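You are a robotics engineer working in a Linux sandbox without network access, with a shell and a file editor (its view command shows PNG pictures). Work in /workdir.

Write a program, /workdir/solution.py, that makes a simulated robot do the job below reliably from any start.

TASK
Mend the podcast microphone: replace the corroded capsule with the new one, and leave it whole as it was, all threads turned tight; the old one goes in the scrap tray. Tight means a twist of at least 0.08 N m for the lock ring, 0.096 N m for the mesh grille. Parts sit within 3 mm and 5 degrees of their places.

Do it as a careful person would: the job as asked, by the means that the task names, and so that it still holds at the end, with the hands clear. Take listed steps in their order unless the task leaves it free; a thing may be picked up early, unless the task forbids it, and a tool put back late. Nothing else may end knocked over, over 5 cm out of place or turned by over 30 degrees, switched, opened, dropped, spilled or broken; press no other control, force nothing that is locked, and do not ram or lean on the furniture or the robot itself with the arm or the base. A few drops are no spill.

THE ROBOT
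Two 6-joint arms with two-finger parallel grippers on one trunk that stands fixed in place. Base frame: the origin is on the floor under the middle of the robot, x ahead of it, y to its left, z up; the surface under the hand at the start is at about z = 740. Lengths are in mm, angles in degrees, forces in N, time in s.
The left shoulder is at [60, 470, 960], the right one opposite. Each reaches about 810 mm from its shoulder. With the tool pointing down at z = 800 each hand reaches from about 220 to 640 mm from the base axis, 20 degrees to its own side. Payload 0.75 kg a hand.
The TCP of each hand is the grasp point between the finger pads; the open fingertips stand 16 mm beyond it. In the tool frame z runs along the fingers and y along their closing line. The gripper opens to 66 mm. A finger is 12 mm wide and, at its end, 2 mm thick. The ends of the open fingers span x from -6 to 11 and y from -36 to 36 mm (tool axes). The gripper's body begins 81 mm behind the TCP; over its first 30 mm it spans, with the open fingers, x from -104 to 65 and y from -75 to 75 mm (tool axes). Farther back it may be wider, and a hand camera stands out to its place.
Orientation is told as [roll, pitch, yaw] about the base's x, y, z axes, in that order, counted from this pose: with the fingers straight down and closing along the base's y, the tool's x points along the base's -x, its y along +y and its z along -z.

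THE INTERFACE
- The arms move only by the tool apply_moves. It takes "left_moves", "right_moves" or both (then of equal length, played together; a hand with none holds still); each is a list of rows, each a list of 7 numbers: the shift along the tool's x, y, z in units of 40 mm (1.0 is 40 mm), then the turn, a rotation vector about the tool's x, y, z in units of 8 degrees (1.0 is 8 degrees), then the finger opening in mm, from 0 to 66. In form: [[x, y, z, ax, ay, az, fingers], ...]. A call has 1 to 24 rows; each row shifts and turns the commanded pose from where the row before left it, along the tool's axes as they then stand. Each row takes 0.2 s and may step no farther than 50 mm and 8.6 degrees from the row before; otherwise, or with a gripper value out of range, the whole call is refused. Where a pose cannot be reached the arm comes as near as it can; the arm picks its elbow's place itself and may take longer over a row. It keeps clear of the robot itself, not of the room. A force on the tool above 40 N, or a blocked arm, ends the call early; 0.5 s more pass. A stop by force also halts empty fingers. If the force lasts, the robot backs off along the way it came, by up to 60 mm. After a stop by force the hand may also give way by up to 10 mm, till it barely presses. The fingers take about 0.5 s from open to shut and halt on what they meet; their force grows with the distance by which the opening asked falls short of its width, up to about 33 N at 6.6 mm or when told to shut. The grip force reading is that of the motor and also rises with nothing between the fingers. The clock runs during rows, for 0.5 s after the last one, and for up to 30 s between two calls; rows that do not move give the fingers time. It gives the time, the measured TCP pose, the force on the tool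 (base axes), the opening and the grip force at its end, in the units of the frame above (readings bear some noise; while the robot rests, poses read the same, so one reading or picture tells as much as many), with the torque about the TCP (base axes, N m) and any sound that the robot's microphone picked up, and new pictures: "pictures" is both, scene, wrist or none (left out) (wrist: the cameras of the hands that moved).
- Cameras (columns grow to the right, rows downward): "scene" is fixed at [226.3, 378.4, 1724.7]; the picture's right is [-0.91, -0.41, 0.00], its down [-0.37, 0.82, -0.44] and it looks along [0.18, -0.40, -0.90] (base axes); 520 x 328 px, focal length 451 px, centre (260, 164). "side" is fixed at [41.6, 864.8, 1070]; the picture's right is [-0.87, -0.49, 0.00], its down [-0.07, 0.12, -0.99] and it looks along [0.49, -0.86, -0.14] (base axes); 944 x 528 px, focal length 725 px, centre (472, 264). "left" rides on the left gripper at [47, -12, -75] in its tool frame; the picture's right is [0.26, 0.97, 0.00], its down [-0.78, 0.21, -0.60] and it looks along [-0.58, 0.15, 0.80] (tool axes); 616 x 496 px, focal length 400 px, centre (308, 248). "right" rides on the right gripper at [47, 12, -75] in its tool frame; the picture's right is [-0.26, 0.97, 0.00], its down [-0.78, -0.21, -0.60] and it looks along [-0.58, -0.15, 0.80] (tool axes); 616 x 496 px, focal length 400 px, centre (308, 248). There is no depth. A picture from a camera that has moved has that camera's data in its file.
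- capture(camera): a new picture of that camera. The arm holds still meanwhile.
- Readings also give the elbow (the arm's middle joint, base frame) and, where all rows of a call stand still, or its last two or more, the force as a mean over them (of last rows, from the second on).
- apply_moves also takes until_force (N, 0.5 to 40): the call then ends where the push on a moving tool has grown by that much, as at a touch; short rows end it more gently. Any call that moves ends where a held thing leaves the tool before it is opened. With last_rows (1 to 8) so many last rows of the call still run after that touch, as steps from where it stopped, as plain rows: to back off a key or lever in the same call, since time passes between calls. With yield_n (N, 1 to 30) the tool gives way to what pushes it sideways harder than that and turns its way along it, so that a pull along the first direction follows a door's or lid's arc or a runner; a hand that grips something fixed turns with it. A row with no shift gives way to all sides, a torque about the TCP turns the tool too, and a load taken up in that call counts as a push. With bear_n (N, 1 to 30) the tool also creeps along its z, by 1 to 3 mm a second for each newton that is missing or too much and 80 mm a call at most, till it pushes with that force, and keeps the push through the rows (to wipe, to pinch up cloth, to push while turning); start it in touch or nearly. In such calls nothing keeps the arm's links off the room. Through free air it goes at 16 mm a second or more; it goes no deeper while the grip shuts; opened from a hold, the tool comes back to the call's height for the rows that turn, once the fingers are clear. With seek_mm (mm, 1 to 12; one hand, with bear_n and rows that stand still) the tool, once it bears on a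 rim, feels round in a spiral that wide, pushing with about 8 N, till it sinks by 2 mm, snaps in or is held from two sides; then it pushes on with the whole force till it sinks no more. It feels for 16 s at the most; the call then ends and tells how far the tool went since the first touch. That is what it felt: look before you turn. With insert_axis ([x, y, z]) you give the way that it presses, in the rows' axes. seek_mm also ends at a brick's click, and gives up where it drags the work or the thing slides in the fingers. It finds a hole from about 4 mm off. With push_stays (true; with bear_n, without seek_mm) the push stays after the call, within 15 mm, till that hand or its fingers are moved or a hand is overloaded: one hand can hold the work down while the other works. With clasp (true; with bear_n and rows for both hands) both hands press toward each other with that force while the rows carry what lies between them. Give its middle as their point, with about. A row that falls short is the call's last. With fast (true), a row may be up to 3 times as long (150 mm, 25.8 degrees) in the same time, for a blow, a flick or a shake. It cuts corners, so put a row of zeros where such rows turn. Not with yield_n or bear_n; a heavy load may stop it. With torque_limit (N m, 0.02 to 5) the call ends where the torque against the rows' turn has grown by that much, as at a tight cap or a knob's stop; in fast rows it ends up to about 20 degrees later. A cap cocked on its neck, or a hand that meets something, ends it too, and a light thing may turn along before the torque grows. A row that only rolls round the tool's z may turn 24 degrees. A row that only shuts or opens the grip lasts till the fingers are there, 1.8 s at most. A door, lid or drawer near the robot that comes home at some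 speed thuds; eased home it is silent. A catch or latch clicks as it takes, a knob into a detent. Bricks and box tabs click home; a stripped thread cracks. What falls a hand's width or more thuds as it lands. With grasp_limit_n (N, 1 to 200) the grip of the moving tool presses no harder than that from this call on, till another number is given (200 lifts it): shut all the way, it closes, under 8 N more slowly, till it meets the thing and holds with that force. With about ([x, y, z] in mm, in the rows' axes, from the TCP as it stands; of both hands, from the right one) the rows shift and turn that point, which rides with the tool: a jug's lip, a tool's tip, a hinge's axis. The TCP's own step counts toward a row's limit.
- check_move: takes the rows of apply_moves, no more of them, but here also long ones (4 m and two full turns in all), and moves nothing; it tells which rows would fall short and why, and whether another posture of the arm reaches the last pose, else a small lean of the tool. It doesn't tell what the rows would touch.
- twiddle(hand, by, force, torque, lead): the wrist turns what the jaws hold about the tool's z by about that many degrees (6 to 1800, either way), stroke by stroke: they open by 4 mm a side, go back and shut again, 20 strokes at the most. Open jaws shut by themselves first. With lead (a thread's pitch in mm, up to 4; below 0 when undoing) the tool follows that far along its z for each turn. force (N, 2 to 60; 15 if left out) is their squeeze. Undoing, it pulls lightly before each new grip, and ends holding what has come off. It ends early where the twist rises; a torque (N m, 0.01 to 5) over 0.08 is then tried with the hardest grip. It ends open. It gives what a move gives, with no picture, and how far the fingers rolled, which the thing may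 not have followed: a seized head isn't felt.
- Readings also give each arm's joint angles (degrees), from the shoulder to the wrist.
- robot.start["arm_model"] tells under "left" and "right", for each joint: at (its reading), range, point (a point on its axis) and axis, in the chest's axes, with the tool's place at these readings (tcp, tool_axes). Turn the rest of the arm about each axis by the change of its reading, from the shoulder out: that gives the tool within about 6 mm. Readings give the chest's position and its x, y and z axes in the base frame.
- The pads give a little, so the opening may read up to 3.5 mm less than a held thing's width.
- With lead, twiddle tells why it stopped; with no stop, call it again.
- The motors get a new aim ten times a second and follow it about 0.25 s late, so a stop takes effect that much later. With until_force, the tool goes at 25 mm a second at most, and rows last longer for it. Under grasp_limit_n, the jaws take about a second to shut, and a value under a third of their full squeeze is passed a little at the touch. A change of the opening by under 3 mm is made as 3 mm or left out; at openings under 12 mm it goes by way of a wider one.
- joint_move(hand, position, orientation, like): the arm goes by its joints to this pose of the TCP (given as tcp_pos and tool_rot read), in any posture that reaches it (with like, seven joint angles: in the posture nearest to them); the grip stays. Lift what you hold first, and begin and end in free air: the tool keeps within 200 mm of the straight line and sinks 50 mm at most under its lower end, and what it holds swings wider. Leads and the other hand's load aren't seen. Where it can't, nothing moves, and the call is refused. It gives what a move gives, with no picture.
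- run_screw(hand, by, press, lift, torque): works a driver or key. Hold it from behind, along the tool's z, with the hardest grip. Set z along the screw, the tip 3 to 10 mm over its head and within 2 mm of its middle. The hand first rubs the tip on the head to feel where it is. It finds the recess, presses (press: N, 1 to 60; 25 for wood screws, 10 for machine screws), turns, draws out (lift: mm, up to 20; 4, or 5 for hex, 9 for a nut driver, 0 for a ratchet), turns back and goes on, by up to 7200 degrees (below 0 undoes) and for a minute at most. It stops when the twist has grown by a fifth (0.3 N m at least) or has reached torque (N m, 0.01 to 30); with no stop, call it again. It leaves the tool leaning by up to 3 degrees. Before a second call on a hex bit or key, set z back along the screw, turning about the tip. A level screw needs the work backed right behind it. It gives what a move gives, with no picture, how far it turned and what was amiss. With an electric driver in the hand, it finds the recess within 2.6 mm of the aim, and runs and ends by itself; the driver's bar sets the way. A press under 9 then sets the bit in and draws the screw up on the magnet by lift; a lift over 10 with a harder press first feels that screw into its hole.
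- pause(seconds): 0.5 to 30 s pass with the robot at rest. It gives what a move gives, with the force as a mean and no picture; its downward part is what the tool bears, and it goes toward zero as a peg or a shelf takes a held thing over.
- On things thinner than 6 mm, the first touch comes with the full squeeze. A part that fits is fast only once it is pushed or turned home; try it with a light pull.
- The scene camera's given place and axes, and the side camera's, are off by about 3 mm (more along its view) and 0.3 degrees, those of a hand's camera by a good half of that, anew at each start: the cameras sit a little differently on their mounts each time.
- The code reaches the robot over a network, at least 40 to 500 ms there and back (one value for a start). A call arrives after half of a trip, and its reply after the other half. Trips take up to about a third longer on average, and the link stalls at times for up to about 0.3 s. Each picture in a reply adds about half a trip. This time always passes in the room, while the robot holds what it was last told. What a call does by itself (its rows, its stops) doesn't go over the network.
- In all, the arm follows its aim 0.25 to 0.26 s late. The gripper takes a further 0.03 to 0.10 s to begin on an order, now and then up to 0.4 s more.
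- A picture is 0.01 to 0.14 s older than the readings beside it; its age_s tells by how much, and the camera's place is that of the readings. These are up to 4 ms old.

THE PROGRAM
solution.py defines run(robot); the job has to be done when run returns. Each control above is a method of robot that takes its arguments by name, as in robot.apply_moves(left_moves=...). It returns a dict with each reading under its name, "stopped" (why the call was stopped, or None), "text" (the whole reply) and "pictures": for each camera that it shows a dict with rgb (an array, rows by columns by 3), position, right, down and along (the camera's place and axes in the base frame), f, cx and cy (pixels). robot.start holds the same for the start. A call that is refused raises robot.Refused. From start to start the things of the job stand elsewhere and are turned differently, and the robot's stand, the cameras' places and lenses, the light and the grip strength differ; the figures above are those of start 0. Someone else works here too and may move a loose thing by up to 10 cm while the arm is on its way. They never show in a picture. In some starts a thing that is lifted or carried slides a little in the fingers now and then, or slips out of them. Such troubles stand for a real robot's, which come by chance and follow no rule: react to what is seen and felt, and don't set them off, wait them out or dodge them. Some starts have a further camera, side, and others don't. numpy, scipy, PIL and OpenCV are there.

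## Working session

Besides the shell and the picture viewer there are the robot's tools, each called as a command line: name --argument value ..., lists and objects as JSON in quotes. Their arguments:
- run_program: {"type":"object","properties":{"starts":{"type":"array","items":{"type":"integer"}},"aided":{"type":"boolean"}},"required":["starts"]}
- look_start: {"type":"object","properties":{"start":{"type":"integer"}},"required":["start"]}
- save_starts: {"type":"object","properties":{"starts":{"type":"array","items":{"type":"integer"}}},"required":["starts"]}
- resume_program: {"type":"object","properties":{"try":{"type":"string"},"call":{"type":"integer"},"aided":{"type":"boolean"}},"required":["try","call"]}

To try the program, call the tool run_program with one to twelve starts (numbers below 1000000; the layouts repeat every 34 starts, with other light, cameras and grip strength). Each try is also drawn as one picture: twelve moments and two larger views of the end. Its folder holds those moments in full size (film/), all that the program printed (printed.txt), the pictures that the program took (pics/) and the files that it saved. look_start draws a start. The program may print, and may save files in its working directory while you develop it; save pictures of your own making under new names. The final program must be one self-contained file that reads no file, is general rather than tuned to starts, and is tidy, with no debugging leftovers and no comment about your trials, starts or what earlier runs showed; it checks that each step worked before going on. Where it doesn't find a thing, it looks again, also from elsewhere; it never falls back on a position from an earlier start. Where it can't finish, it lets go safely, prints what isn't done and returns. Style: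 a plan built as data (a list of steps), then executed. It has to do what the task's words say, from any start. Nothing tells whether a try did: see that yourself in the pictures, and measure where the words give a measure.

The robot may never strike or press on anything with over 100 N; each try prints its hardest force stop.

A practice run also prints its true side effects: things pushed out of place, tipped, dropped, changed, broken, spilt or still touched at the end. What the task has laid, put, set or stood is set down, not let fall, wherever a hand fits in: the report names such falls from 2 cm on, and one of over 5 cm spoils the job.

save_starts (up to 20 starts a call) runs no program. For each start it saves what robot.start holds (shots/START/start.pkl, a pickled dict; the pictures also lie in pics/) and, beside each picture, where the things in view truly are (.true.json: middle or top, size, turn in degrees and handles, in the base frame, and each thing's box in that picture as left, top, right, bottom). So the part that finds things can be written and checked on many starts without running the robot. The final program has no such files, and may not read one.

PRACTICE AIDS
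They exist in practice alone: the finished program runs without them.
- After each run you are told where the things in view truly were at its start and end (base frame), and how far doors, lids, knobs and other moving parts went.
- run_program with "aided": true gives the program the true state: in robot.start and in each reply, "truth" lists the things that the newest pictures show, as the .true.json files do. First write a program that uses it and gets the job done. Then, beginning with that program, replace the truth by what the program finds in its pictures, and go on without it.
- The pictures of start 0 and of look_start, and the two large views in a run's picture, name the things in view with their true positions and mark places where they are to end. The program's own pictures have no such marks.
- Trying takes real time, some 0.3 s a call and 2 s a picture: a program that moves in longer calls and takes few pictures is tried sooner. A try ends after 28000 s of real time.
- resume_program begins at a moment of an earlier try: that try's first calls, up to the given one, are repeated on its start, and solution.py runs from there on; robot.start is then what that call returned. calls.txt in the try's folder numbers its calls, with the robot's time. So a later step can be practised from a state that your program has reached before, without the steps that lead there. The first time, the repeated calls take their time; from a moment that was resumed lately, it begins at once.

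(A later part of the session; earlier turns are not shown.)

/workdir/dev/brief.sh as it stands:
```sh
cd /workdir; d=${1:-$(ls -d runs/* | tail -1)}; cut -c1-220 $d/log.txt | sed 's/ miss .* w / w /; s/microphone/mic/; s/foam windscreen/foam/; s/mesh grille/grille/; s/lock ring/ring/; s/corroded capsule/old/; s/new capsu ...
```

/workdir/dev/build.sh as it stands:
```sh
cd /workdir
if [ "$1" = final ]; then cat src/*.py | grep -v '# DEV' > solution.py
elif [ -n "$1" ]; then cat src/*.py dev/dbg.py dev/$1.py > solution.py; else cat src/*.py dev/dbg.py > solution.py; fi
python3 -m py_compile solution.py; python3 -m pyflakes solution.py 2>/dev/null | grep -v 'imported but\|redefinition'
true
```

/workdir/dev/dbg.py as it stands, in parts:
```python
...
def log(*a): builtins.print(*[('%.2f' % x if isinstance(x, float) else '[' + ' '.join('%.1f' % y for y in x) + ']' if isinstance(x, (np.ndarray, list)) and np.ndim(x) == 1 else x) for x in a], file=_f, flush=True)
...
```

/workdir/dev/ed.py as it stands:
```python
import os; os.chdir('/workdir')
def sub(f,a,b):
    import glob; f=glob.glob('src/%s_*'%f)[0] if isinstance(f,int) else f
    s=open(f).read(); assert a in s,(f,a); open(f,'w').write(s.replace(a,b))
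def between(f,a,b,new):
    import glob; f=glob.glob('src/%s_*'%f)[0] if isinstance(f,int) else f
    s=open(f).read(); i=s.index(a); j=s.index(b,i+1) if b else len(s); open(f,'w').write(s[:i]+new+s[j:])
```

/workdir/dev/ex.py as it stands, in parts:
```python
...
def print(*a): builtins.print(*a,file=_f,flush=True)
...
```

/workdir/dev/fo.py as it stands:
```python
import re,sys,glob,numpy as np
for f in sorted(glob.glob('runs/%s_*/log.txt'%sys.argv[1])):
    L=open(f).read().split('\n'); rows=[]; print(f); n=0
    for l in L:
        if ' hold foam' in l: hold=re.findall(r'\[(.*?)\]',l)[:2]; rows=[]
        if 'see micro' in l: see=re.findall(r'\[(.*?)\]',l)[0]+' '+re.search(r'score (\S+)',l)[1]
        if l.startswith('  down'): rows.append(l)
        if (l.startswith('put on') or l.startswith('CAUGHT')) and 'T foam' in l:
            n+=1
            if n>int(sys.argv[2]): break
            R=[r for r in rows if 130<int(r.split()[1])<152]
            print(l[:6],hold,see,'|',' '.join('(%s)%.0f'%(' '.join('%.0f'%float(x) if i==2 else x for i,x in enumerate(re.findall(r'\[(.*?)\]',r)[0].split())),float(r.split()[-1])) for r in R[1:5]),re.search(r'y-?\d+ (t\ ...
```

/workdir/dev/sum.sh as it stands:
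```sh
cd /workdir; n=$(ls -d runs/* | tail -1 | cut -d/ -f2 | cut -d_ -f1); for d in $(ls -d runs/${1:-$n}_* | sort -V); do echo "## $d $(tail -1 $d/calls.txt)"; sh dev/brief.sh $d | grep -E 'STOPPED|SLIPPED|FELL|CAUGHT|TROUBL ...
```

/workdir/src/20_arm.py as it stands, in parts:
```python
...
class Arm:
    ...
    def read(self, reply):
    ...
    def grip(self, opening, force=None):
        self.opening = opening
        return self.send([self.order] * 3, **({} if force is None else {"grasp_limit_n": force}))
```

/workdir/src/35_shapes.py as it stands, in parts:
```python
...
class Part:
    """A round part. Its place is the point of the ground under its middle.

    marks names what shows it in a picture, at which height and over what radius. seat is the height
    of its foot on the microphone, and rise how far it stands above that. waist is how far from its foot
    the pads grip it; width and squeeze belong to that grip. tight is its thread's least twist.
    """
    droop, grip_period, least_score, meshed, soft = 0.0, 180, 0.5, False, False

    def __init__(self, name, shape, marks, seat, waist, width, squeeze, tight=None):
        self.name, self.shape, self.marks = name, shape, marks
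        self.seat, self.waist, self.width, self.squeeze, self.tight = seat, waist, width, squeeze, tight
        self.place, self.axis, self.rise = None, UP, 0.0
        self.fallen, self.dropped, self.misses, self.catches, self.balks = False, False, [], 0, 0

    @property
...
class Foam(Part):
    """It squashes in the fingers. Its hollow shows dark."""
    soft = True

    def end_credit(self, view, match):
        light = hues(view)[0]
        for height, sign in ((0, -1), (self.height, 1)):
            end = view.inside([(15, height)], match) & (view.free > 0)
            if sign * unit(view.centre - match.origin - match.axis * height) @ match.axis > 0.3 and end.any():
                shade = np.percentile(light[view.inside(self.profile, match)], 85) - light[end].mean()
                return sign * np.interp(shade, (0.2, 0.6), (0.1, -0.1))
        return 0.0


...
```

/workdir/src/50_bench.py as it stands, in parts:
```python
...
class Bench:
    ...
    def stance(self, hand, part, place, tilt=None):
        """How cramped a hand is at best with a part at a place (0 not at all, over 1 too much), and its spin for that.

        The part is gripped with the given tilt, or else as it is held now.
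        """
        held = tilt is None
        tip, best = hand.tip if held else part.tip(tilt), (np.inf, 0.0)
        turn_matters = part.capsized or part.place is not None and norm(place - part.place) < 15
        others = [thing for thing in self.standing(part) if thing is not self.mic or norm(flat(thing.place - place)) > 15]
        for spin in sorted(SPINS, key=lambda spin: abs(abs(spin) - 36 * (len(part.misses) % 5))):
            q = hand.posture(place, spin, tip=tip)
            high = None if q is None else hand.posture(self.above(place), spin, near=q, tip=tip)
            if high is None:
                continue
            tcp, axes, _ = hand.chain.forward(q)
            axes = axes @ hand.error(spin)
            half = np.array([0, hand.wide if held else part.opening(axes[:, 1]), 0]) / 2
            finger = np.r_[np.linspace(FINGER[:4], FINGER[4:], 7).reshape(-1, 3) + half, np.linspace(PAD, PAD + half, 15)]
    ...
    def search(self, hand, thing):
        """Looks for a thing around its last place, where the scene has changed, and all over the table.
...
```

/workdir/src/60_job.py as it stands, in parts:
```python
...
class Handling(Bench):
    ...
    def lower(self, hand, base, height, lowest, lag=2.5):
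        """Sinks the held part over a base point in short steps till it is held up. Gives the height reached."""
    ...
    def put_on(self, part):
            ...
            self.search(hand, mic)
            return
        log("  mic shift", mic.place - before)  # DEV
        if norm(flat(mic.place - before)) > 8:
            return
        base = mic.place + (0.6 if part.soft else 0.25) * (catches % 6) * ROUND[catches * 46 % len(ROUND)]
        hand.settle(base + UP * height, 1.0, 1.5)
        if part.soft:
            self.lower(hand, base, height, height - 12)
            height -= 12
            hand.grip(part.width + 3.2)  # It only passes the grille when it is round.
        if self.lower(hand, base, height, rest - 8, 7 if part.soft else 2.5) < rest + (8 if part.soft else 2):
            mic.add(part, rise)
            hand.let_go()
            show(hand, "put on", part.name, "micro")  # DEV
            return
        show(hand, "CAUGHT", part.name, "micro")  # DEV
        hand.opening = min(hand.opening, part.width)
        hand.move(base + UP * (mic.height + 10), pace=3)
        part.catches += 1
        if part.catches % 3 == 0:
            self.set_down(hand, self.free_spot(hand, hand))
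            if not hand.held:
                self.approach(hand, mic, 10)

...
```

```bash
cd /workdir; sh dev/sum.sh 049 | cut -c1-230 | head -70; python3 dev/fo.py 049 12 | cut -c1-220
```

```text
## runs/049_start16 786 1168.9 s capture
rise -0.14; CAUGHT foam; ODD slid 0.2 deg 19.4 mm t263 at [463.6 107.6 908.9] w 53.0  T foam 463 104 915 y-82 t0
RETRY the foam has slipped from the fingers
SLIPPED t263 at [462.9 107.4 889.5] w 53.0  T micro 463 104 796 y-130 t0 | foam 463 104 915 y-82 t0
FELL None [0.0 0.0 1.0] T foam 464 104 876 y-86 t0
rise -0.05; CAUGHT foam; ODD slid 0.2 deg 9.2 mm t374 at [463.4 107.5 911.7] w 54.2  T foam 462 105 929 y-84 t1
rise 0.01; CAUGHT foam; RETRY the foam has slipped from the fingers
SLIPPED t504 at [383.2 177.6 906.6] w 49.4  T micro 466 107 796 y-125 t0 | foam 301 138 767 y-100 t90
FELL [295.7 137.8 741.0] [1.0 -0.2 0.0] T foam 301 138 767 y-100 t90
rise -0.05; CAUGHT foam; ODD slid 4.7 deg 17.7 mm t777 at [466.9 112.5 909.2] w 53.9  T foam 466 109 918 y33 t5
ODD slid 5.7 deg 13.6 mm t802 at [460.0 114.7 886.8] w 53.8  T foam 463 109 899 y55 t9
RETRY the foam has slipped from the fingers
SLIPPED t802 at [463.3 113.3 873.7] w 53.8  T micro 466 108 796 y-125 t0 | foam 463 109 899 y55 t9
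FELL None [0.0 0.0 1.0] T foam 463 109 899 y55 t9
rise 21.55; rise 21.20; rise 21.06; ODD too high
ODD slid 2.3 deg 10.5 mm t838 at [462.0 111.7 910.6] w 54.1  T foam 464 108 927 y56 t4
CAUGHT foam; rise 0.02; CAUGHT foam; ODD slid 2.8 deg 11.3 mm t980 at [430.3 253.0 774.0] w 53.4  T foam 435 248 792 y72 t2
CAUGHT foam; ODD slid 0.4 deg 21.5 mm t1051 at [466.4 111.2 913.0] w 53.1  T foam 467 108 917 y57 t0
RETRY the foam has slipped from the fingers
SLIPPED t1051 at [465.9 110.9 891.6] w 53.1  T micro 466 108 796 y-124 t0 | foam 467 108 917 y57 t0
FELL None [0.0 0.0 1.0] T foam 466 109 876 y57 t0
rise -0.74; CAUGHT foam; ODD slid 0.8 deg 19.1 mm t1158 at [466.2 112.1 911.9] w 53.1  T foam 467 108 918 y58 t1
RETRY the foam has slipped from the fingers
SLIPPED t1158 at [466.5 111.8 892.8] w 53.1  T micro 466 108 796 y-124 t0 | foam 467 108 918 y58 t1
FELL None [0.0 0.0 1.0] T foam 467 107 876 y51 t0
rise -0.68; 
## runs/049_start53 871 1320.5 s capture
CAUGHT foam; ODD slid 0.9 deg 18.9 mm t155 at [502.4 153.5 908.5] w 52.9  T foam 502 153 917 y-140 t2
RETRY the foam has slipped from the fingers
SLIPPED t155 at [501.9 154.2 889.6] w 52.9  T micro 501 154 796 y-140 t0 | foam 502 153 917 y-140 t2
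FELL None [0.0 0.0 1.0] T foam 502 154 876 y-140 t0
rise -0.38; CAUGHT foam; ODD slid 0.6 deg 19.5 mm t251 at [502.0 156.2 906.1] w 53.1  T foam 502 154 914 y-140 t1
RETRY the foam has slipped from the fingers
SLIPPED t251 at [502.2 156.1 886.6] w 53.1  T micro 501 154 796 y-140 t0 | foam 502 154 914 y-140 t1
FELL None [0.0 0.0 1.0] T foam 502 153 876 y-139 t0
rise -0.86; ODD slid 0.7 deg 5.4 mm t295 at [454.4 295.1 773.7] w 53.5  T foam 454 294 797 y-127 t1
rise -0.07; CAUGHT foam; STOPPED t450 at [502.0 239.3 908.4] w 49.1 stopped in row 4 (left hand): the held thing left the tool heard: thud 
RETRY the foam has slipped from the fingers
SLIPPED t450 at [502.4 239.1 908.4] w 49.1  T micro 501 154 796 y-140 t0 | foam 485 262 769 y159 t180
FELL [486.5 262.8 739.9] [-0.0 -0.0 -1.0] T foam 485 262 769 y159 t180
RETRY the foam has slipped from the fingers
SLIPPED t508 at [399.2 315.2 774.3] w 49.6  T micro 501 154 796 y-140 t0 | foam 403 316 798 y-78 t91
FELL [407.5 313.5 738.1] [-1.0 -0.2 -0.0] T foam 406 313 767 y-78 t90
RETRY the foam has slipped from the fingers
SLIPPED t602 at [412.4 279.3 934.9] w 50.0  heard: thud T micro 501 154 796 y-140 t0 | foam 437 281 767 y132 t90
FELL [437.6 280.2 739.3] [0.7 0.7 0.0] T foam 437 281 767 y132 t90
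way foam left -40 cramp 0.37; RETRY the left hand was stopped on its way up
CAUGHT foam; ODD slid 1.1 deg 19.9 mm t770 at [503.0 154.4 907.1] w 53.3  T foam 502 154 915 y88 t1
RETRY the foam has slipped from the fingers
SLIPPED t770 at [502.6 154.9 887.2] w 53.3  T micro 501 154 796 y-140 t0 | foam 502 154 915 y88 t1
FELL None [0.0 0.0 1.0] T foam 501 154 876 y85 t0
rise -0.45; CAUGHT foam; RETRY the foam has slipped from the fingers
SLIPPED t1035 at [507.1 146.0 902.4] w 50.0  T micro 501 154 796 y-140 t0 | foam 500 154 876 y83 t0
FELL None [0.0 0.0 1.0] T foam 500 154 876 y83 t0
rise -0.16; CAUGHT foam; ODD slid 2.4 deg 11.3 mm t1126 at [395.7 260.0 776.4] w 53.5  T foam 400 258 794 y113 t3
rise -0.01; CAUGHT foam; ODD slid 2.3 deg 4.9 mm t1288 at [501.5 154.3 909.7] w 54.4  T foam 499 154 934 y93 t2
rise 0.01; 
## runs/049_start55 623 1018.8 s capture
CAUGHT foam; ODD slid 5.0 deg 3.0 mm t199 at [474.7 114.6 906.3] w 54.2  T foam 471 115 933 y-149 t6
rise 0.02; CAUGHT foam; ODD slid 0.8 deg 19.1 mm t339 at [474.2 115.7 903.9] w 53.5  T foam 473 114 914 y-144 t1
RETRY the foam has slipped from the fingers
SLIPPED t339 at [474.2 114.6 884.8] w 53.5  T micro 472 115 796 y-32 t0 | foam 473 114 914 y-144 t1
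FELL None [0.0 0.0 1.0] T foam 473 115 876 y-144 t0
rise -0.08; CAUGHT foam; STOPPED t455 at [418.2 218.0 907.7] w 50.0 stopped in row 5 (left hand): the held thing left the tool heard: thud 
RETRY the foam has slipped from the fingers
SLIPPED t456 at [418.2 218.0 907.7] w 50.0  T micro 472 115 796 y-32 t0 | foam 431 206 769 y-139 t0
FELL [433.9 208.1 738.8] [0.0 0.0 1.0] T foam 431 206 769 y-139 t0
rise -0.06; rise -0.05; rise -0.04; CAUGHT foam; rise -0.01; CAUGHT foam; ODD slid 8.0 deg 23.3 mm t1005 at [472.5 115.5 878.7] w 50.2  T foam 472 115 876 y-168 t0
RETRY the foam has slipped from the fingers
SLIPPED t1005 at [472.3 114.8 855.4] w 50.2  T micro 472 115 796 y-32 t0 | foam 472 115 876 y-168 t0
runs/049_start100/log.txt
put on ['2.7 0.2 41.2', '0.1 0.1'] 371.2 14.0 740.6 0.85 | (0.3 -0.3 144)53 (0.5 -0.6 143)53 (0.1 -0.8 138)53 (-0.5 -0.7 136)53 t0
CAUGHT ['3.0 0.4 41.5', '-0.4 -0.3'] 371.2 13.5 740.5 0.84 | (-0.1 0.3 142)54 (0.5 -0.8 140)54 (1.1 -1.4 138)54 (0.4 -0.5 135)54 t0
CAUGHT ['2.8 0.5 40.7', '-0.7 -0.6'] 371.5 14.7 740.5 0.84 | (0.2 -0.0 144)53 (-0.0 0.5 140)53 (0.2 -0.0 137)53 (0.3 -0.0 134)53 t0
put on ['3.4 0.7 54.1', '-1.7 -0.9'] 371.7 14.5 740.6 0.80 | (-1.3 1.6 144)53 (-1.1 1.2 138)53 (-0.1 -0.0 138)53 (-0.4 -0.2 136)53 t0
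put on ['6.3 0.3 44.9', '-0.6 -0.8'] 371.7 13.3 740.1 0.82 |  t0
CAUGHT ['2.3 0.5 41.1', '0.2 -0.7'] 371.6 12.9 739.6 0.84 | (0.4 0.2 145)54 (0.3 0.8 141)54 (-0.0 0.3 134)54 (0.5 0.1 130)54 t0
CAUGHT ['2.0 0.2 42.0', '-0.2 0.2'] 370.9 12.9 740.2 0.83 | (0.3 -0.6 145)54 (0.0 -0.2 143)54 (0.8 -0.8 138)55 (0.6 -1.1 137)55 t7
put on ['3.8 0.3 42.4', '-0.1 -0.0'] 370.8 13.0 740.0 0.81 | (0.5 0.6 145)55 (0.9 0.2 141)55 (1.0 0.3 136)55 (1.2 0.5 131)55 t0
put on ['2.2 0.1 42.1', '-0.2 0.3'] 370.9 13.0 740.1 0.76 | (-0.3 -0.1 144)55 (-0.1 -0.3 140)55 (0.3 -0.1 137)55 (0.7 -0.2 133)55 t0
CAUGHT ['2.6 0.4 42.1', '-0.2 -0.1'] 370.3 13.2 740.4 0.85 | (-0.1 0.8 147)54 (0.3 -0.1 142)54 (0.7 0.1 137)54 (1.3 -0.5 133)54 t5
put on ['3.3 0.4 48.7', '0.0 -0.2'] 370.1 13.1 740.5 0.85 | (-0.2 -0.8 149)54 (0.2 -0.6 148)54 (-0.5 -0.6 144)54 (-1.0 -0.2 142)54 t0
runs/049_start16/log.txt
put on ['2.8 0.5 41.2', '-0.9 -0.3'] 462.1 107.1 742.6 0.66 | (-0.4 0.2 148)53 (-1.1 0.4 141)53 (-0.3 -0.5 139)53 (-0.3 -0.2 132)53 t0
CAUGHT ['4.1 0.7 42.7', '-1.2 -0.5'] 461.7 107.9 742.8 0.66 | (0.0 0.3 144)54 (0.1 0.4 141)54 (-0.3 -0.9 138)54 (-0.5 -0.1 133)54 t0
CAUGHT ['1.4 0.8 41.1', '0.3 -0.8'] 463.8 106.9 742.4 0.66 | (-0.2 0.5 147)53 (-2.3 1.6 138)53 (0.6 -0.4 137)54 (0.6 -0.2 133)55 t1
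put on ['3.1 0.7 50.1', '0.1 -0.7'] 463.8 107.0 742.9 0.83 | (0.2 -0.0 149)55 (-0.2 0.1 146)55 (0.1 -0.2 142)55 (0.0 -0.0 140)55 t0
CAUGHT ['2.4 0.6 41.6', '-0.9 -0.5'] 463.2 106.7 742.3 0.72 | (0.3 0.5 144)54 (1.0 -0.6 141)54 (0.6 -1.3 140)54 (0.0 -0.8 136)54 t1
put on ['3.1 0.3 41.1', '-0.6 0.1'] 464.8 109.6 741.6 0.79 | (-1.4 0.6 144)53 (-0.1 -0.7 142)53 (0.2 -0.7 138)54 (-0.1 -0.6 134)53 t0
CAUGHT ['3.9 0.6 41.3', '-1.4 -0.5'] 465.3 111.7 742.5 0.68 | (0.1 0.6 145)54 (0.1 0.0 140)54 (0.7 -0.4 139)54 (1.0 -0.5 138)54 t5
CAUGHT ['2.4 0.4 51.6', '-2.2 -0.3'] 462.3 111.8 742.5 0.65 | (-0.5 0.4 147)54 (0.3 -0.4 144)54 (1.0 0.1 141)54 (0.4 0.5 134)54 t5
put on ['0.3 0.7 50.1', '0.5 -0.8'] 462.0 112.2 742.3 0.60 | (-0.9 0.0 144)53 (-1.3 1.7 136)53 (-1.3 1.4 133)53 (0.1 0.2 131)53 t0
CAUGHT ['3.8 0.7 42.1', '-0.6 -1.0'] 464.9 110.8 742.7 0.75 | (0.3 0.4 148)53 (0.6 -0.0 145)54 (0.8 -0.4 144)54 (1.1 -0.5 143)54 t13
CAUGHT ['2.9 0.3 40.1', '-0.2 -0.3'] 465.3 111.4 742.2 0.79 | (-0.1 -0.1 145)53 (-0.2 0.1 141)53 (-0.1 -0.0 137)53 (0.5 -0.3 134)53 t0
CAUGHT ['4.4 0.7 41.8', '-0.9 -0.8'] 465.2 112.0 742.7 0.66 | (-1.1 0.0 148)53 (-0.1 0.6 142)53 (0.7 0.3 138)53 (0.9 0.7 135)53 t0
runs/049_start53/log.txt
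CAUGHT ['3.1 0.1 42.2', '-0.0 -0.2'] 501.4 155.0 740.0 0.90 | (0.4 0.2 149)54 (0.3 0.5 147)54 (0.5 0.3 138)54 (0.0 0.6 133)54 t2
CAUGHT ['5.2 0.6 41.1', '-0.1 -0.8'] 501.9 155.2 739.8 0.87 | (-1.1 0.1 145)54 (0.2 -0.6 142)54 (1.4 -1.2 141)54 (0.6 0.2 134)54 t0
put on ['3.5 0.4 40.1', '0.7 -0.6'] 502.6 154.7 740.1 0.89 | (-1.5 0.3 143)53 (-0.9 -0.2 140)53 (1.6 -0.8 136)53 (2.6 -0.5 135)53 t0
CAUGHT ['3.2 0.1 43.2', '-0.2 -0.1'] 501.5 155.0 739.7 0.88 | (-0.5 -0.2 149)54 (-0.5 -0.0 146)54 (-1.1 0.3 139)54 (-0.4 -0.3 136)54 t1
CAUGHT ['2.4 0.3 41.5', '0.0 -0.1'] 501.8 154.3 739.8 0.89 | (-0.1 -0.0 144)54 (-0.3 0.1 140)54 (0.0 0.0 135)54 (-0.6 0.4 131)54 t1
CAUGHT ['3.5 0.2 41.1', '0.1 -0.3'] 501.0 154.9 740.0 0.86 | (-0.3 0.3 147)54 (-0.6 0.4 141)54 (-0.3 0.6 137)54 (0.5 0.3 135)54 t2
CAUGHT ['3.1 0.2 40.8', '-0.3 0.1'] 500.6 155.5 739.9 0.90 | (0.2 0.3 148)54 (0.8 -0.1 147)54 (1.5 -0.9 143)54 (1.5 -0.9 143)54 t11
put on ['2.7 0.3 42.6', '-0.7 -0.1'] 501.2 154.7 740.0 0.86 | (0.2 -0.1 144)54 (-0.1 0.4 141)54 (-0.1 0.8 136)52 (-0.3 1.0 132)55 t0
CAUGHT ['3.0 0.4 41.7', '-0.3 -0.1'] 501.3 154.3 740.1 0.90 | (-0.2 0.8 146)55 (0.6 0.0 143)55 (0.3 0.5 135)55 (0.5 0.4 131)55 t4
put on ['4.3 0.6 46.5', '1.9 -0.7'] 501.4 154.4 740.1 0.88 | (0.8 -0.2 150)55 (-0.7 0.9 144)55 (-0.4 1.0 136)55 (-0.4 1.1 132)55 t0
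runs/049_start55/log.txt
CAUGHT ['4.3 0.5 41.9', '-0.7 -0.3'] 473.4 115.7 739.0 0.79 | (1.3 -1.3 147)53 (1.1 -0.7 143)53 (0.7 -0.3 141)53 (0.8 -0.2 138)53 t6
put on ['4.3 0.7 44.9', '4.3 -0.9'] 473.6 116.1 739.2 0.76 | (-0.6 -0.4 151)54 (0.2 -0.9 146)54 (0.2 -0.5 143)54 (0.5 0.6 136)54 t0
CAUGHT ['2.8 0.3 42.4', '-0.8 0.1'] 473.1 116.3 739.2 0.81 | (0.1 0.3 144)54 (-0.1 0.1 141)54 (0.5 -0.6 138)54 (-0.3 0.2 135)54 t1
CAUGHT ['4.0 0.4 41.7', '-0.5 -0.2'] 474.1 116.2 738.6 0.82 | (0.3 1.0 144)54 (0.8 0.5 142)54 (0.1 0.4 138)54 (0.4 -0.7 135)54 t0
put on ['2.5 0.4 40.7', '-0.4 -0.2'] 474.2 115.9 738.9 0.81 | (-0.5 -0.7 146)53 (-0.5 -0.4 142)54 (-0.7 -1.0 139)54 (-0.5 -1.2 137)54 t0
put on ['1.0 0.3 41.8', '0.2 -0.1'] 473.3 117.2 739.2 0.72 | (0.9 0.5 146)54 (0.2 0.0 142)54 (0.5 -0.4 140)54 (-0.6 0.2 134)54 t0
put on ['3.0 0.4 41.5', '0.3 -0.5'] 473.9 117.2 738.4 0.84 | (-0.9 0.7 144)54 (0.2 -0.7 143)54 (0.8 -1.8 139)54 (-0.2 -1.0 137)54 t0
CAUGHT ['3.6 0.2 40.8', '-0.4 -0.1'] 473.5 116.8 738.9 0.80 | (-0.7 -0.4 145)53 (0.3 -0.7 141)53 (0.2 -0.5 137)53 (1.4 -0.6 135)53 t4
put on ['7.0 -0.2 52.0', '-18.6 -0.1'] 473.1 117.0 739.0 0.54 | (0.5 -0.5 148)54 (0.4 -0.4 146)54 (0.3 -0.5 142)54 (-0.5 0.1 136)54 t0
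CAUGHT ['3.0 0.0 42.9', '-0.1 0.4'] 473.5 115.6 739.2 0.74 | (-0.8 -0.4 143)54 (-1.1 -0.7 139)54 (-0.7 -0.7 137)54 (-0.2 -0.4 133)54 t2
```

```bash
cd /workdir; grep -n "def put_on" -A32 dev/final_044.py; grep -n "def lower" -A14 dev/final_044.py; python3 dev/fo.py 047 12 | cut -c1-200
```

```text
1359:    def put_on(self, part):
1360-        """Lowers the held part onto the microphone. Each time that it catches, it is aimed a little differently."""
1361-        hand, mic, catches = self.left, self.mic, part.catches
1362-        rise = THREAD_LENGTH if part.tight else 0.0
1363-        rest, height, before = part.seat + rise, mic.height + 10, mic.place
1364-        view = self.hover(hand, mic.place + UP * rest, height + 2 - rest)
1365-        if not hand.sight(mic, 3, view):
1366-            self.search(hand, mic)
1367-            return
1368-        if norm(flat(mic.place - before)) > 8:
1369-            return
1370-        base = mic.place + (0.8 if part.soft else 0.25) * (catches % 6) * ROUND[catches * 46 % len(ROUND)]
1371-        hand.settle(base + UP * height, 1.0, 1.5)
1372-        if self.lower(hand, base, height, rest - 8, 7 if part.soft else 2.5) < rest + 2:
1373-            mic.add(part, rise)
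1374-            hand.let_go()
1375-            return
1376-        hand.move(base + UP * height, pace=3)
1377-        part.catches += 1
1378-        if part.catches % 6 == 0:
1379-            self.set_down(hand, self.free_spot(hand, hand))
1380-
1381-    def gauge(self, part, enough):
1382-        """How far the microphone's top part stands above its seat, or None if it does not show there.
1383-
1384-        Unless that is little enough, it is measured again from two other sides.
1385-        """
1386-        hand, mic, rises = self.left, self.mic, []
1387-        for spin in (0, 30, -30):
1388-            if spin or norm(hand.at - self.target(part)) > 20:
1389-                self.travel(hand, self.target(part) + UP * part.headroom, spin, part.tip(10))
1390-            view = hand.mask(hand.picture())
1391-            if hand.sight(mic, 3, view):
1306:    def lower(self, hand, base, height, lowest, lag=2.5):
1307-        """Sinks the held part over a base point in short steps till it is held up. Gives the height reached."""
1308-        shift = flat(hand.tip_pose(hand.goal)[0] - base) + 0.6 * flat(base - hand.at)
1309-        while height > lowest:
1310-            height, before = height - 4, hand.at[2]
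1311-            hand.move(base + shift.clip(-3, 3) + UP * height, pace=2, ease=False)
1312-            shift = shift.clip(-3, 3) + 0.5 * flat(base - hand.at)
1313-            if hand.at[2] > max(base[2] + height + lag, before - 3):
1314-                break
1315-        return hand.at[2] - base[2]
1316-
1317-    def hover(self, hand, place, height):
1318-        """Brings the held part upright over a place, and gives the picture from there."""
1319-        for _ in range(3):
1320-            tip = hand.tip
runs/047_start100/log.txt
put on ['2.5 -0.0 41.6', '0.4 0.1'] 367.4 15.9 740.2 0.86 | (0.3 -1.1 147)49 (0.3 -1.2 147)49 (0.3 -1.0 146)50 (0.4 -1.1 145)50 t0
put on ['3.6 0.2 42.1', '0.2 -0.1'] 367.6 15.7 740.3 0.82 | (0.2 0.3 146)49 (0.7 -0.3 143)50 (-0.0 0.0 138)53 (-0.1 0.2 134)53 t0
put on ['2.5 0.1 42.0', '-0.2 -0.1'] 367.4 16.1 740.7 0.85 | (0.4 -0.2 148)49 (0.5 -0.2 145)49 (0.1 0.2 142)52 (0.1 0.3 134)53 t0
put on ['3.9 0.0 41.5', '-1.0 0.0'] 367.6 16.0 740.7 0.83 | (0.8 -0.8 147)49 (0.6 -0.4 145)50 (0.9 -0.8 145)50 (1.0 -0.8 144)50 t0
put on ['2.8 0.3 40.7', '-0.0 -0.3'] 367.6 16.1 740.3 0.84 | (0.4 0.1 145)50 (0.2 0.3 141)52 (-0.0 0.3 138)54 (0.1 0.1 133)54 t0
CAUGHT ['2.3 0.1 41.9', '0.2 -0.0'] 365.6 17.6 740.4 0.68 | (-0.1 -0.1 148)49 (-0.1 -0.7 145)50 (0.1 -0.8 145)50 (1.2 0.1 139)52 t4
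CAUGHT ['1.9 -0.1 37.6', '2.0 0.0'] 365.4 17.6 740.5 0.68 | (0.7 -0.6 147)54 (0.7 -0.5 148)54 (1.6 -1.0 144)54 (1.7 -1.2 143)54 t3
put on ['1.2 -0.1 36.9', '3.1 0.0'] 365.8 16.2 740.3 0.84 | (0.7 -0.4 146)54 (0.9 0.4 143)54 (0.9 0.3 144)54 (0.9 0.3 143)54 t0
CAUGHT ['2.3 0.3 42.6', '-0.2 -0.3'] 367.0 15.8 739.7 0.83 | (1.1 -0.4 146)50 (1.7 -0.7 145)50 (1.5 -0.6 145)50 (1.1 -0.7 144)50 t3
put on ['4.1 0.0 41.4', '-2.4 -0.2'] 367.3 15.2 740.4 0.83 | (-0.8 -0.4 146)53 (-0.7 -1.0 144)53 (-0.4 -2.0 142)54 (-1.0 -1.2 136)54 t0
runs/047_start16/log.txt
CAUGHT ['3.6 0.3 41.4', '-0.4 -0.4'] 461.4 110.4 742.4 0.68 | (0.0 0.7 147)50 (0.3 -0.0 144)51 (1.4 -0.2 143)51 (0.9 -0.1 136)53 t3
put on ['3.3 0.2 37.5', '0.9 -0.5'] 463.6 109.0 742.7 0.73 | (-0.4 -0.0 146)53 (0.5 -0.8 143)53 (0.1 0.0 141)53 (0.1 -0.2 134)53 t0
CAUGHT ['2.7 0.5 41.9', '-0.7 -0.7'] 461.2 110.9 742.5 0.69 | (0.6 0.9 142)49 (0.7 0.9 138)50 (0.3 0.2 136)53 (0.5 0.2 134)53 t7
put on ['1.5 -0.0 33.6', '4.3 -0.1'] 462.6 109.6 743.3 0.83 | (-0.2 0.6 144)53 (0.2 1.0 142)53 (1.1 0.7 140)53 (0.7 1.0 132)53 t0
put on ['3.7 0.4 41.4', '-0.1 -0.4'] 461.2 110.5 742.3 0.69 | (1.0 -0.3 147)49 (1.3 -0.5 145)49 (1.2 -0.5 145)50 (1.1 -0.1 142)53 t0
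put on ['2.6 0.4 42.2', '0.6 -0.5'] 461.5 110.7 742.2 0.67 | (0.5 -0.1 143)49 (0.2 0.3 140)53 (0.7 0.1 135)54 (0.9 -0.1 133)54 t0
put on ['3.4 0.8 42.7', '0.2 -1.2'] 461.8 110.9 742.5 0.69 | (-0.0 0.2 149)50 (0.9 0.2 145)51 (1.1 0.5 143)51 (0.3 0.9 139)53 t0
put on ['3.4 0.8 42.5', '-0.8 -1.0'] 460.8 111.5 742.3 0.66 | (0.8 0.9 144)50 (2.0 0.5 142)50 (1.5 0.2 138)53 (1.6 0.2 138)53 t0
put on ['2.6 0.6 41.5', '-0.6 -0.8'] 463.2 109.7 742.7 0.74 | (1.0 -0.1 144)50 (0.8 0.0 142)50 (1.1 0.5 140)50 (0.8 0.9 134)52 t0
runs/047_start53/log.txt
put on ['2.6 0.2 40.3', '0.2 -0.3'] 502.3 155.4 740.2 0.89 | (0.2 0.1 144)50 (0.4 -0.1 141)51 (-0.1 0.4 135)54 (-0.3 0.2 132)54 t0
put on ['2.3 0.3 41.5', '-0.4 -0.4'] 502.6 155.8 739.9 0.85 | (0.0 -0.5 146)49 (0.7 -0.8 145)50 (0.2 0.1 139)53 (0.1 0.1 132)53 t0
put on ['1.5 0.3 42.2', '-0.1 -0.1'] 500.2 156.5 739.9 0.67 | (0.8 0.1 148)49 (1.1 0.0 147)49 (1.1 0.3 144)49 (0.9 0.1 143)50 t0
put on ['4.1 0.1 40.8', '-0.7 0.2'] 501.2 156.0 740.0 0.89 | (-0.4 0.1 148)50 (-0.6 0.9 143)50 (0.8 -0.2 142)51 (1.4 -0.4 138)51 t0
CAUGHT ['3.4 0.2 41.1', '-0.2 -0.2'] 501.6 156.1 739.8 0.84 | (-0.4 0.3 147)50 (0.3 -0.3 144)50 (1.3 -1.2 142)50 (1.5 -1.2 141)51 t1
put on ['2.7 -0.0 37.4', '0.8 0.2'] 501.1 156.4 740.2 0.86 | (0.1 0.3 147)50 (0.3 -0.6 143)50 (0.7 -0.9 142)50 (1.2 -1.0 142)51 t3
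CAUGHT ['4.9 0.4 41.6', '-2.9 -0.7'] 497.0 158.4 739.3 0.73 | (0.5 0.8 146)50 (1.3 0.3 143)51 (1.5 0.1 139)53 (1.7 -0.4 136)54 t10
CAUGHT ['2.2 0.1 40.2', '2.7 -0.3'] 494.9 160.1 740.3 0.66 | (0.6 -0.7 150)54 (1.6 -1.2 149)54 (2.1 -1.2 148)54 (2.4 -1.1 147)54 t14
CAUGHT ['-0.9 0.4 39.0', '9.4 -0.6'] 494.4 160.4 741.0 0.83 | (0.3 0.2 150)54 (0.4 -0.1 149)54 (0.6 -0.5 149)54 (1.8 -2.0 146)54 t18
CAUGHT ['3.6 0.2 50.7', '-1.6 -0.0'] 494.7 160.7 739.5 0.89 | (1.0 0.8 148)50 (0.9 1.0 144)51 (1.3 0.9 141)51 (1.8 1.4 138)51 t17
CAUGHT ['5.1 -0.0 41.6', '-2.5 0.2'] 494.8 160.6 739.6 0.80 | (0.4 -0.3 145)50 (0.4 -0.3 141)51 (-0.2 -0.1 141)51 (-0.2 -0.0 135)53 t7
CAUGHT ['3.8 0.0 42.1', '-3.1 0.1'] 494.7 160.3 739.6 0.75 | (0.8 0.4 145)50 (0.7 0.3 142)50 (1.1 0.3 138)52 (1.4 -0.1 135)54 t16
runs/047_start55/log.txt
put on ['3.6 0.4 42.7', '-0.6 0.0'] 473.0 117.3 739.0 0.82 | (0.5 -0.3 150)50 (0.3 -0.1 146)50 (0.3 -0.8 143)50 (0.4 -0.3 141)50 t0
put on ['3.8 0.5 42.2', '-1.0 -0.3'] 472.5 117.3 739.0 0.84 | (-1.7 2.0 145)50 (0.7 -0.3 143)51 (1.1 -0.6 136)54 (0.6 -0.4 134)54 t0
put on ['3.8 0.3 40.4', '-0.8 0.1'] 472.1 117.7 738.3 0.81 | (0.6 -0.8 148)49 (1.5 -1.4 145)50 (1.4 -1.3 145)50 (0.9 -1.3 144)50 t0
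put on ['3.8 0.4 41.0', '-1.1 -0.1'] 472.1 117.2 739.2 0.83 | (1.0 -0.1 147)50 (0.7 -0.2 146)50 (-0.0 0.6 140)54 (-1.0 0.9 132)54 t0
put on ['2.7 0.3 41.0', '-0.7 0.0'] 471.8 117.1 739.1 0.82 | (-0.0 0.3 149)49 (-1.0 1.4 142)50 (-1.8 2.1 140)50 (0.6 -0.3 133)54 t0
put on ['2.5 0.2 40.7', '-0.5 0.3'] 471.8 117.3 738.3 0.85 | (-0.1 -0.9 148)50 (-0.6 0.3 141)52 (-0.2 0.7 138)54 (0.1 0.4 134)54 t0
put on ['2.4 0.3 42.3', '-0.9 -0.2'] 471.7 118.2 738.9 0.81 | (-0.1 -0.3 147)50 (0.5 -0.3 144)50 (0.7 -0.7 141)51 (1.0 -0.4 140)52 t0
```

```bash
cd /workdir; grep -n "CAUGHT\|put on" -B17 runs/049_start100/log.txt | grep "down\|CAUGHT\|put on" | head -64 | cut -c1-200
```

```text
78-  down 159 [0.2 0.8 158.0] [-0.3 -0.3] [12.2 -15.6 2.6] [0.1 -0.0] 49.10
79-  down 155 [-0.0 2.6 151.1] [-0.3 -1.6] [-0.1 1.2 -0.1] [0.1 -0.5] 49.10
80-  down 151 [0.2 0.6 149.4] [-0.4 -1.9] [-1.6 3.3 1.6] [0.1 -0.3] 49.10
81-  down 147 [0.3 -0.3 143.5] [-0.2 -1.8] [3.5 -4.0 3.1] [0.1 -0.3] 53.30
82-  down 143 [0.5 -0.6 142.6] [-0.4 -1.5] [5.2 -6.9 3.1] [0.0 -0.2] 53.30
83-  down 139 [0.1 -0.8 138.4] [-0.5 -1.1] [10.6 -15.2 0.9] [-0.2 -0.1] 53.10
84-  down 135 [-0.5 -0.7 135.8] [-0.2 -0.7] [10.6 -14.4 0.4] [-0.1 0.0] 53.10
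85-  down 131 [-0.5 -0.2 132.9] [0.0 -0.6] [7.5 -12.9 1.4] [-0.2 0.1] 53.10
86-  down 127 [-0.2 -0.3 128.2] [0.1 -0.5] [0.4 -1.5 3.6] [-0.2 0.1] 53.30
87-  down 123 [-0.3 0.1 122.0] [0.3 -0.5] [0.9 -2.0 3.3] [-0.1 -0.0] 53.10
88-  down 119 [-0.3 0.2 117.6] [0.4 -0.6] [2.0 -2.2 2.8] [-0.1 -0.3] 53.10
89-  down 115 [-0.2 0.4 114.9] [0.5 -0.8] [0.0 -2.4 3.6] [-0.1 -0.2] 53.10
90-  down 111 [0.1 -0.2 110.2] [0.5 -0.7] [-0.1 0.5 3.2] [-0.1 -0.2] 53.30
91-  down 107 [0.4 -0.6 109.9] [0.3 -0.4] [4.5 -7.7 10.9] [-0.1 -0.0] 54.20
92-  down 103 [1.0 -1.3 108.6] [-0.2 0.2] [4.8 -7.3 11.9] [-0.3 0.3] 54.20
93-  down 99 [1.2 -1.6 108.2] [-0.8 1.0] [4.4 -8.0 7.8] [-0.7 0.8] 54.00
94:put on t168 at [372.4 12.4 848.9] miss [-0.1 0.1 0.2] spin 0 F [3.1 -3.8 0.1] tw 0.03 w 65.9  T foam windscreen 372 14 876 y-96 t0 | micro 372 14 796 y-88 t0
151-  down 159 [-1.0 1.3 157.8] [0.7 -0.4] [1.1 -2.5 -1.0] [0.2 -0.3] 49.60
152-  down 155 [-1.8 1.9 149.3] [1.6 -1.4] [-10.4 13.4 -3.6] [0.7 -0.7] 49.60
153-  down 151 [-0.8 1.0 147.4] [2.0 -1.9] [-9.7 12.5 -1.3] [0.7 -0.6] 49.60
154-  down 147 [-0.1 0.3 141.9] [1.8 -1.7] [-5.6 7.3 -0.5] [0.6 -0.5] 53.50
155-  down 143 [0.5 -0.8 140.3] [1.5 -1.3] [2.6 -4.2 3.5] [0.4 -0.2] 53.50
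156-  down 139 [1.1 -1.4 138.5] [1.0 -0.6] [5.6 -8.6 -0.6] [0.3 -0.1] 53.50
157-  down 135 [0.4 -0.5 135.0] [0.8 -0.4] [10.1 -14.7 1.1] [0.3 -0.1] 53.50
158-  down 131 [0.6 -0.5 131.9] [0.5 -0.1] [10.5 -15.5 1.1] [0.3 -0.0] 53.50
159-  down 127 [0.8 -0.3 129.1] [0.1 0.0] [10.1 -15.2 2.0] [0.2 0.0] 53.50
160-  down 123 [0.8 -0.3 128.3] [-0.3 0.1] [7.4 -9.9 1.9] [0.0 0.3] 53.50
161-  down 119 [0.9 -0.5 128.1] [-0.7 0.4] [8.9 -12.4 4.8] [-0.4 0.9] 52.50
162:CAUGHT t263 at [372.0 13.0 868.5] miss [1.2 -0.6 9.1] spin 0 F [8.9 -12.4 4.8] tw -0.03 w 52.5  T foam windscreen 373 14 876 y-89 t0 | micro 372 14 796 y-88 t0
222-  down 159 [-0.8 0.6 159.4] [0.1 0.3] [10.5 -14.7 2.4] [0.1 -0.1] 49.40
223-  down 155 [-0.9 0.8 152.1] [0.5 -0.1] [1.8 -3.8 4.1] [0.2 -0.1] 49.40
224-  down 151 [-0.2 0.4 149.7] [0.6 -0.2] [-0.6 1.1 2.9] [0.2 -0.1] 49.40
225-  down 147 [0.2 -0.0 144.5] [0.6 -0.3] [3.0 -4.1 3.4] [0.1 0.1] 53.30
226-  down 143 [-0.0 0.5 140.3] [0.6 -0.5] [2.0 -3.9 3.3] [0.2 -0.0] 53.30
227-  down 139 [0.2 -0.0 137.3] [0.5 -0.5] [2.1 -2.6 3.5] [0.0 0.1] 53.30
228-  down 135 [0.3 -0.0 133.7] [0.3 -0.5] [2.2 -2.1 3.7] [0.0 0.1] 53.30
229-  down 131 [-0.0 0.2 130.2] [0.3 -0.6] [2.5 -3.8 4.1] [0.2 0.0] 53.50
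230-  down 127 [-0.1 -0.3 128.1] [0.4 -0.5] [3.0 -3.4 4.3] [0.2 0.1] 53.50
231-  down 123 [-0.1 -0.4 127.0] [0.4 -0.3] [-2.3 2.2 6.8] [0.2 0.1] 54.00
232-  down 119 [0.3 -0.5 125.6] [0.3 -0.0] [2.4 -3.3 10.4] [0.1 0.2] 54.20
233-  down 115 [0.7 -1.4 121.0] [-0.1 0.7] [4.6 -6.5 9.9] [-0.0 0.4] 54.00
234-  down 111 [1.0 -1.7 120.9] [-0.6 1.6] [6.6 -10.4 7.6] [-0.6 1.2] 53.80
235:CAUGHT t373 at [372.0 13.3 861.4] miss [1.1 -2.5 9.9] spin 0 F [6.6 -10.4 7.6] tw -0.10 w 53.8  T foam windscreen 373 14 876 y-91 t0 | micro 372 14 796 y-88 t0
245-  down 159 [-0.7 0.2 157.8] [0.3 -0.0] [6.9 -11.1 3.0] [0.1 -0.1] 53.50
246-  down 155 [-1.0 -0.2 153.6] [0.8 0.1] [5.6 -7.9 1.7] [0.2 -0.0] 53.50
247-  down 151 [-0.6 0.7 150.5] [1.1 -0.3] [3.3 -5.3 3.4] [0.2 -0.1] 53.50
248-  down 147 [-1.3 1.6 143.8] [1.8 -1.4] [-8.3 11.0 -0.4] [0.5 -0.5] 53.10
249-  down 143 [-1.1 1.2 138.5] [2.3 -2.0] [-8.0 9.9 -0.4] [0.8 -0.7] 53.10
250-  down 139 [-0.1 -0.0 137.9] [2.4 -1.9] [-2.4 2.6 3.6] [0.7 -0.5] 53.10
251-  down 135 [-0.4 -0.2 136.1] [2.6 -1.8] [-0.2 -0.6 4.2] [0.8 -0.5] 53.10
252-  down 131 [-0.3 -0.1 132.0] [2.7 -1.8] [0.1 -0.7 5.8] [0.8 -0.5] 53.10
253-  down 127 [-0.6 0.1 126.0] [3.0 -1.8] [-3.1 2.5 3.9] [0.9 -0.6] 53.10
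254-  down 123 [-0.7 0.1 122.2] [3.3 -1.9] [0.2 -2.0 5.3] [0.9 -0.7] 53.10
255-  down 119 [-0.6 0.1 119.0] [3.3 -2.0] [0.5 -1.2 6.1] [0.9 -0.7] 53.10
256-  down 115 [-0.5 -0.0 116.3] [3.3 -1.9] [-1.0 0.7 5.9] [0.9 -0.6] 53.10
257-  down 111 [-0.5 0.1 113.3] [3.3 -2.0] [-1.6 1.6 6.5] [0.9 -0.6] 53.10
258-  down 107 [-0.4 -0.1 109.9] [3.2 -1.9] [-1.7 1.0 5.8] [0.8 -0.5] 53.10
259-  down 103 [-0.1 -0.3 107.6] [3.0 -1.7] [3.1 -4.9 13.0] [0.6 -0.4] 53.10
260-  down 99 [0.2 -0.7 107.5] [2.9 -1.4] [1.2 -2.9 14.9] [0.4 -0.2] 53.10
261:put on t411 at [371.6 13.8 848.5] miss [-0.4 1.1 0.4] spin 0 F [3.1 -2.8 -0.9] tw 0.01 w 65.9  T foam windscreen 373 14 876 y-91 t0 | micro 372 14 796 y-88 t0
321-  down 155 [-1.3 -0.7 152.4] [1.0 0.4] [11.0 -16.2 0.8] [0.2 0.2] 49.10
322-  down 151 [-0.2 -0.4 150.5] [1.1 0.6] [9.0 -13.6 1.5] [0.0 0.2] 49.10
323-  down 147 [0.2 -0.6 147.8] [0.7 0.7] [8.8 -12.2 1.7] [-0.2 0.2] 53.10
324-  down 143 [0.2 -0.2 143.5] [0.6 0.8] [8.4 -11.7 0.8] [-0.2 0.2] 53.10
```

```bash
cd /workdir; cat > /tmp/e.py <<'E'
exec(open('/workdir/dev/ed.py').read())
sub(60,'''            self.lower(hand, base, height, height - 12)
            height -= 12
            hand.grip(part.width + 3.2)  # It only passes the grille when it is round.
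''','''            hand.grip(part.width, part.gentle)
''')
sub(60,'''< rest + (8 if part.soft else 2):''','''< rest + (6 if part.soft else 2):''')
sub(60,'''        hand.opening = min(hand.opening, part.width)
''','''        hand.grip(hand.opening, part.squeeze)
''')
sub(35,'''    soft = True
''','''    soft, gentle = True, 12
''')
sub(35,'''    droop, grip_period, least_score, meshed, soft = 0.0, 180, 0.5, False, False''','''    droop, grip_period, least_score, meshed, soft, spin = 0.0, 180, 0.5, False, False, 0''')
sub(50,'''abs(abs(spin) - 36 * (len(part.misses) % 5))''','''abs(abs(spin) - (held * part.spin + 36 * len(part.misses)) % 180)''')
E
python3 /tmp/e.py; cat > dev/p12.py <<'E'
_k=[0]
def variant(job,_):
    k=_k[0]%4; _k[0]+=1
    Foam.spin,Foam.gentle=(0,84)[k%2],(12,3)[k//2]; job.foam.catches=0; log('VARIANT',Foam.spin,Foam.gentle)
V=('variant',variant,'mic')
PLAN=PLAN[:3]+[V,PLAN[14],PLAN[1]]*11+[V,PLAN[14]]
E
cat > dev/fv.py <<'E'
import re,sys,glob,collections
R=collections.defaultdict(list)
for f in sorted(glob.glob('runs/%s_*/log.txt'%sys.argv[1])):
    s=f.split('start')[1].split('/')[0]; v=None; lag=0; fz=0
    for l in open(f):
        if l.startswith('VARIANT'): v=l.strip(); R[v].append(s+':')
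        if 'mic shift' in l: lag=0; fz=0
        if l.startswith('  down'):
            h=int(l.split()[1]); B=re.findall(r'\[(.*?)\]',l)
            if 115<h<152: lag=max(lag,float(B[0].split()[2])-h)
        if v and 'T foam' in l and l[:6] in('put on','CAUGHT'): R[v][-1]+=('%.0f'%lag if l[0]=='p' else 'C'+re.search(r'y-?\d+ t(\d+)',l)[1]+',')
        if v and l.startswith('RETRY'): R[v][-1]+='R'
for v in sorted(R): print(v,'caught first %d/%d'%(sum(':C' in x for x in R[v]),len(R[v])),' '.join(R[v]))
E
sh dev/build.sh p12
```

```text
(no output)
```

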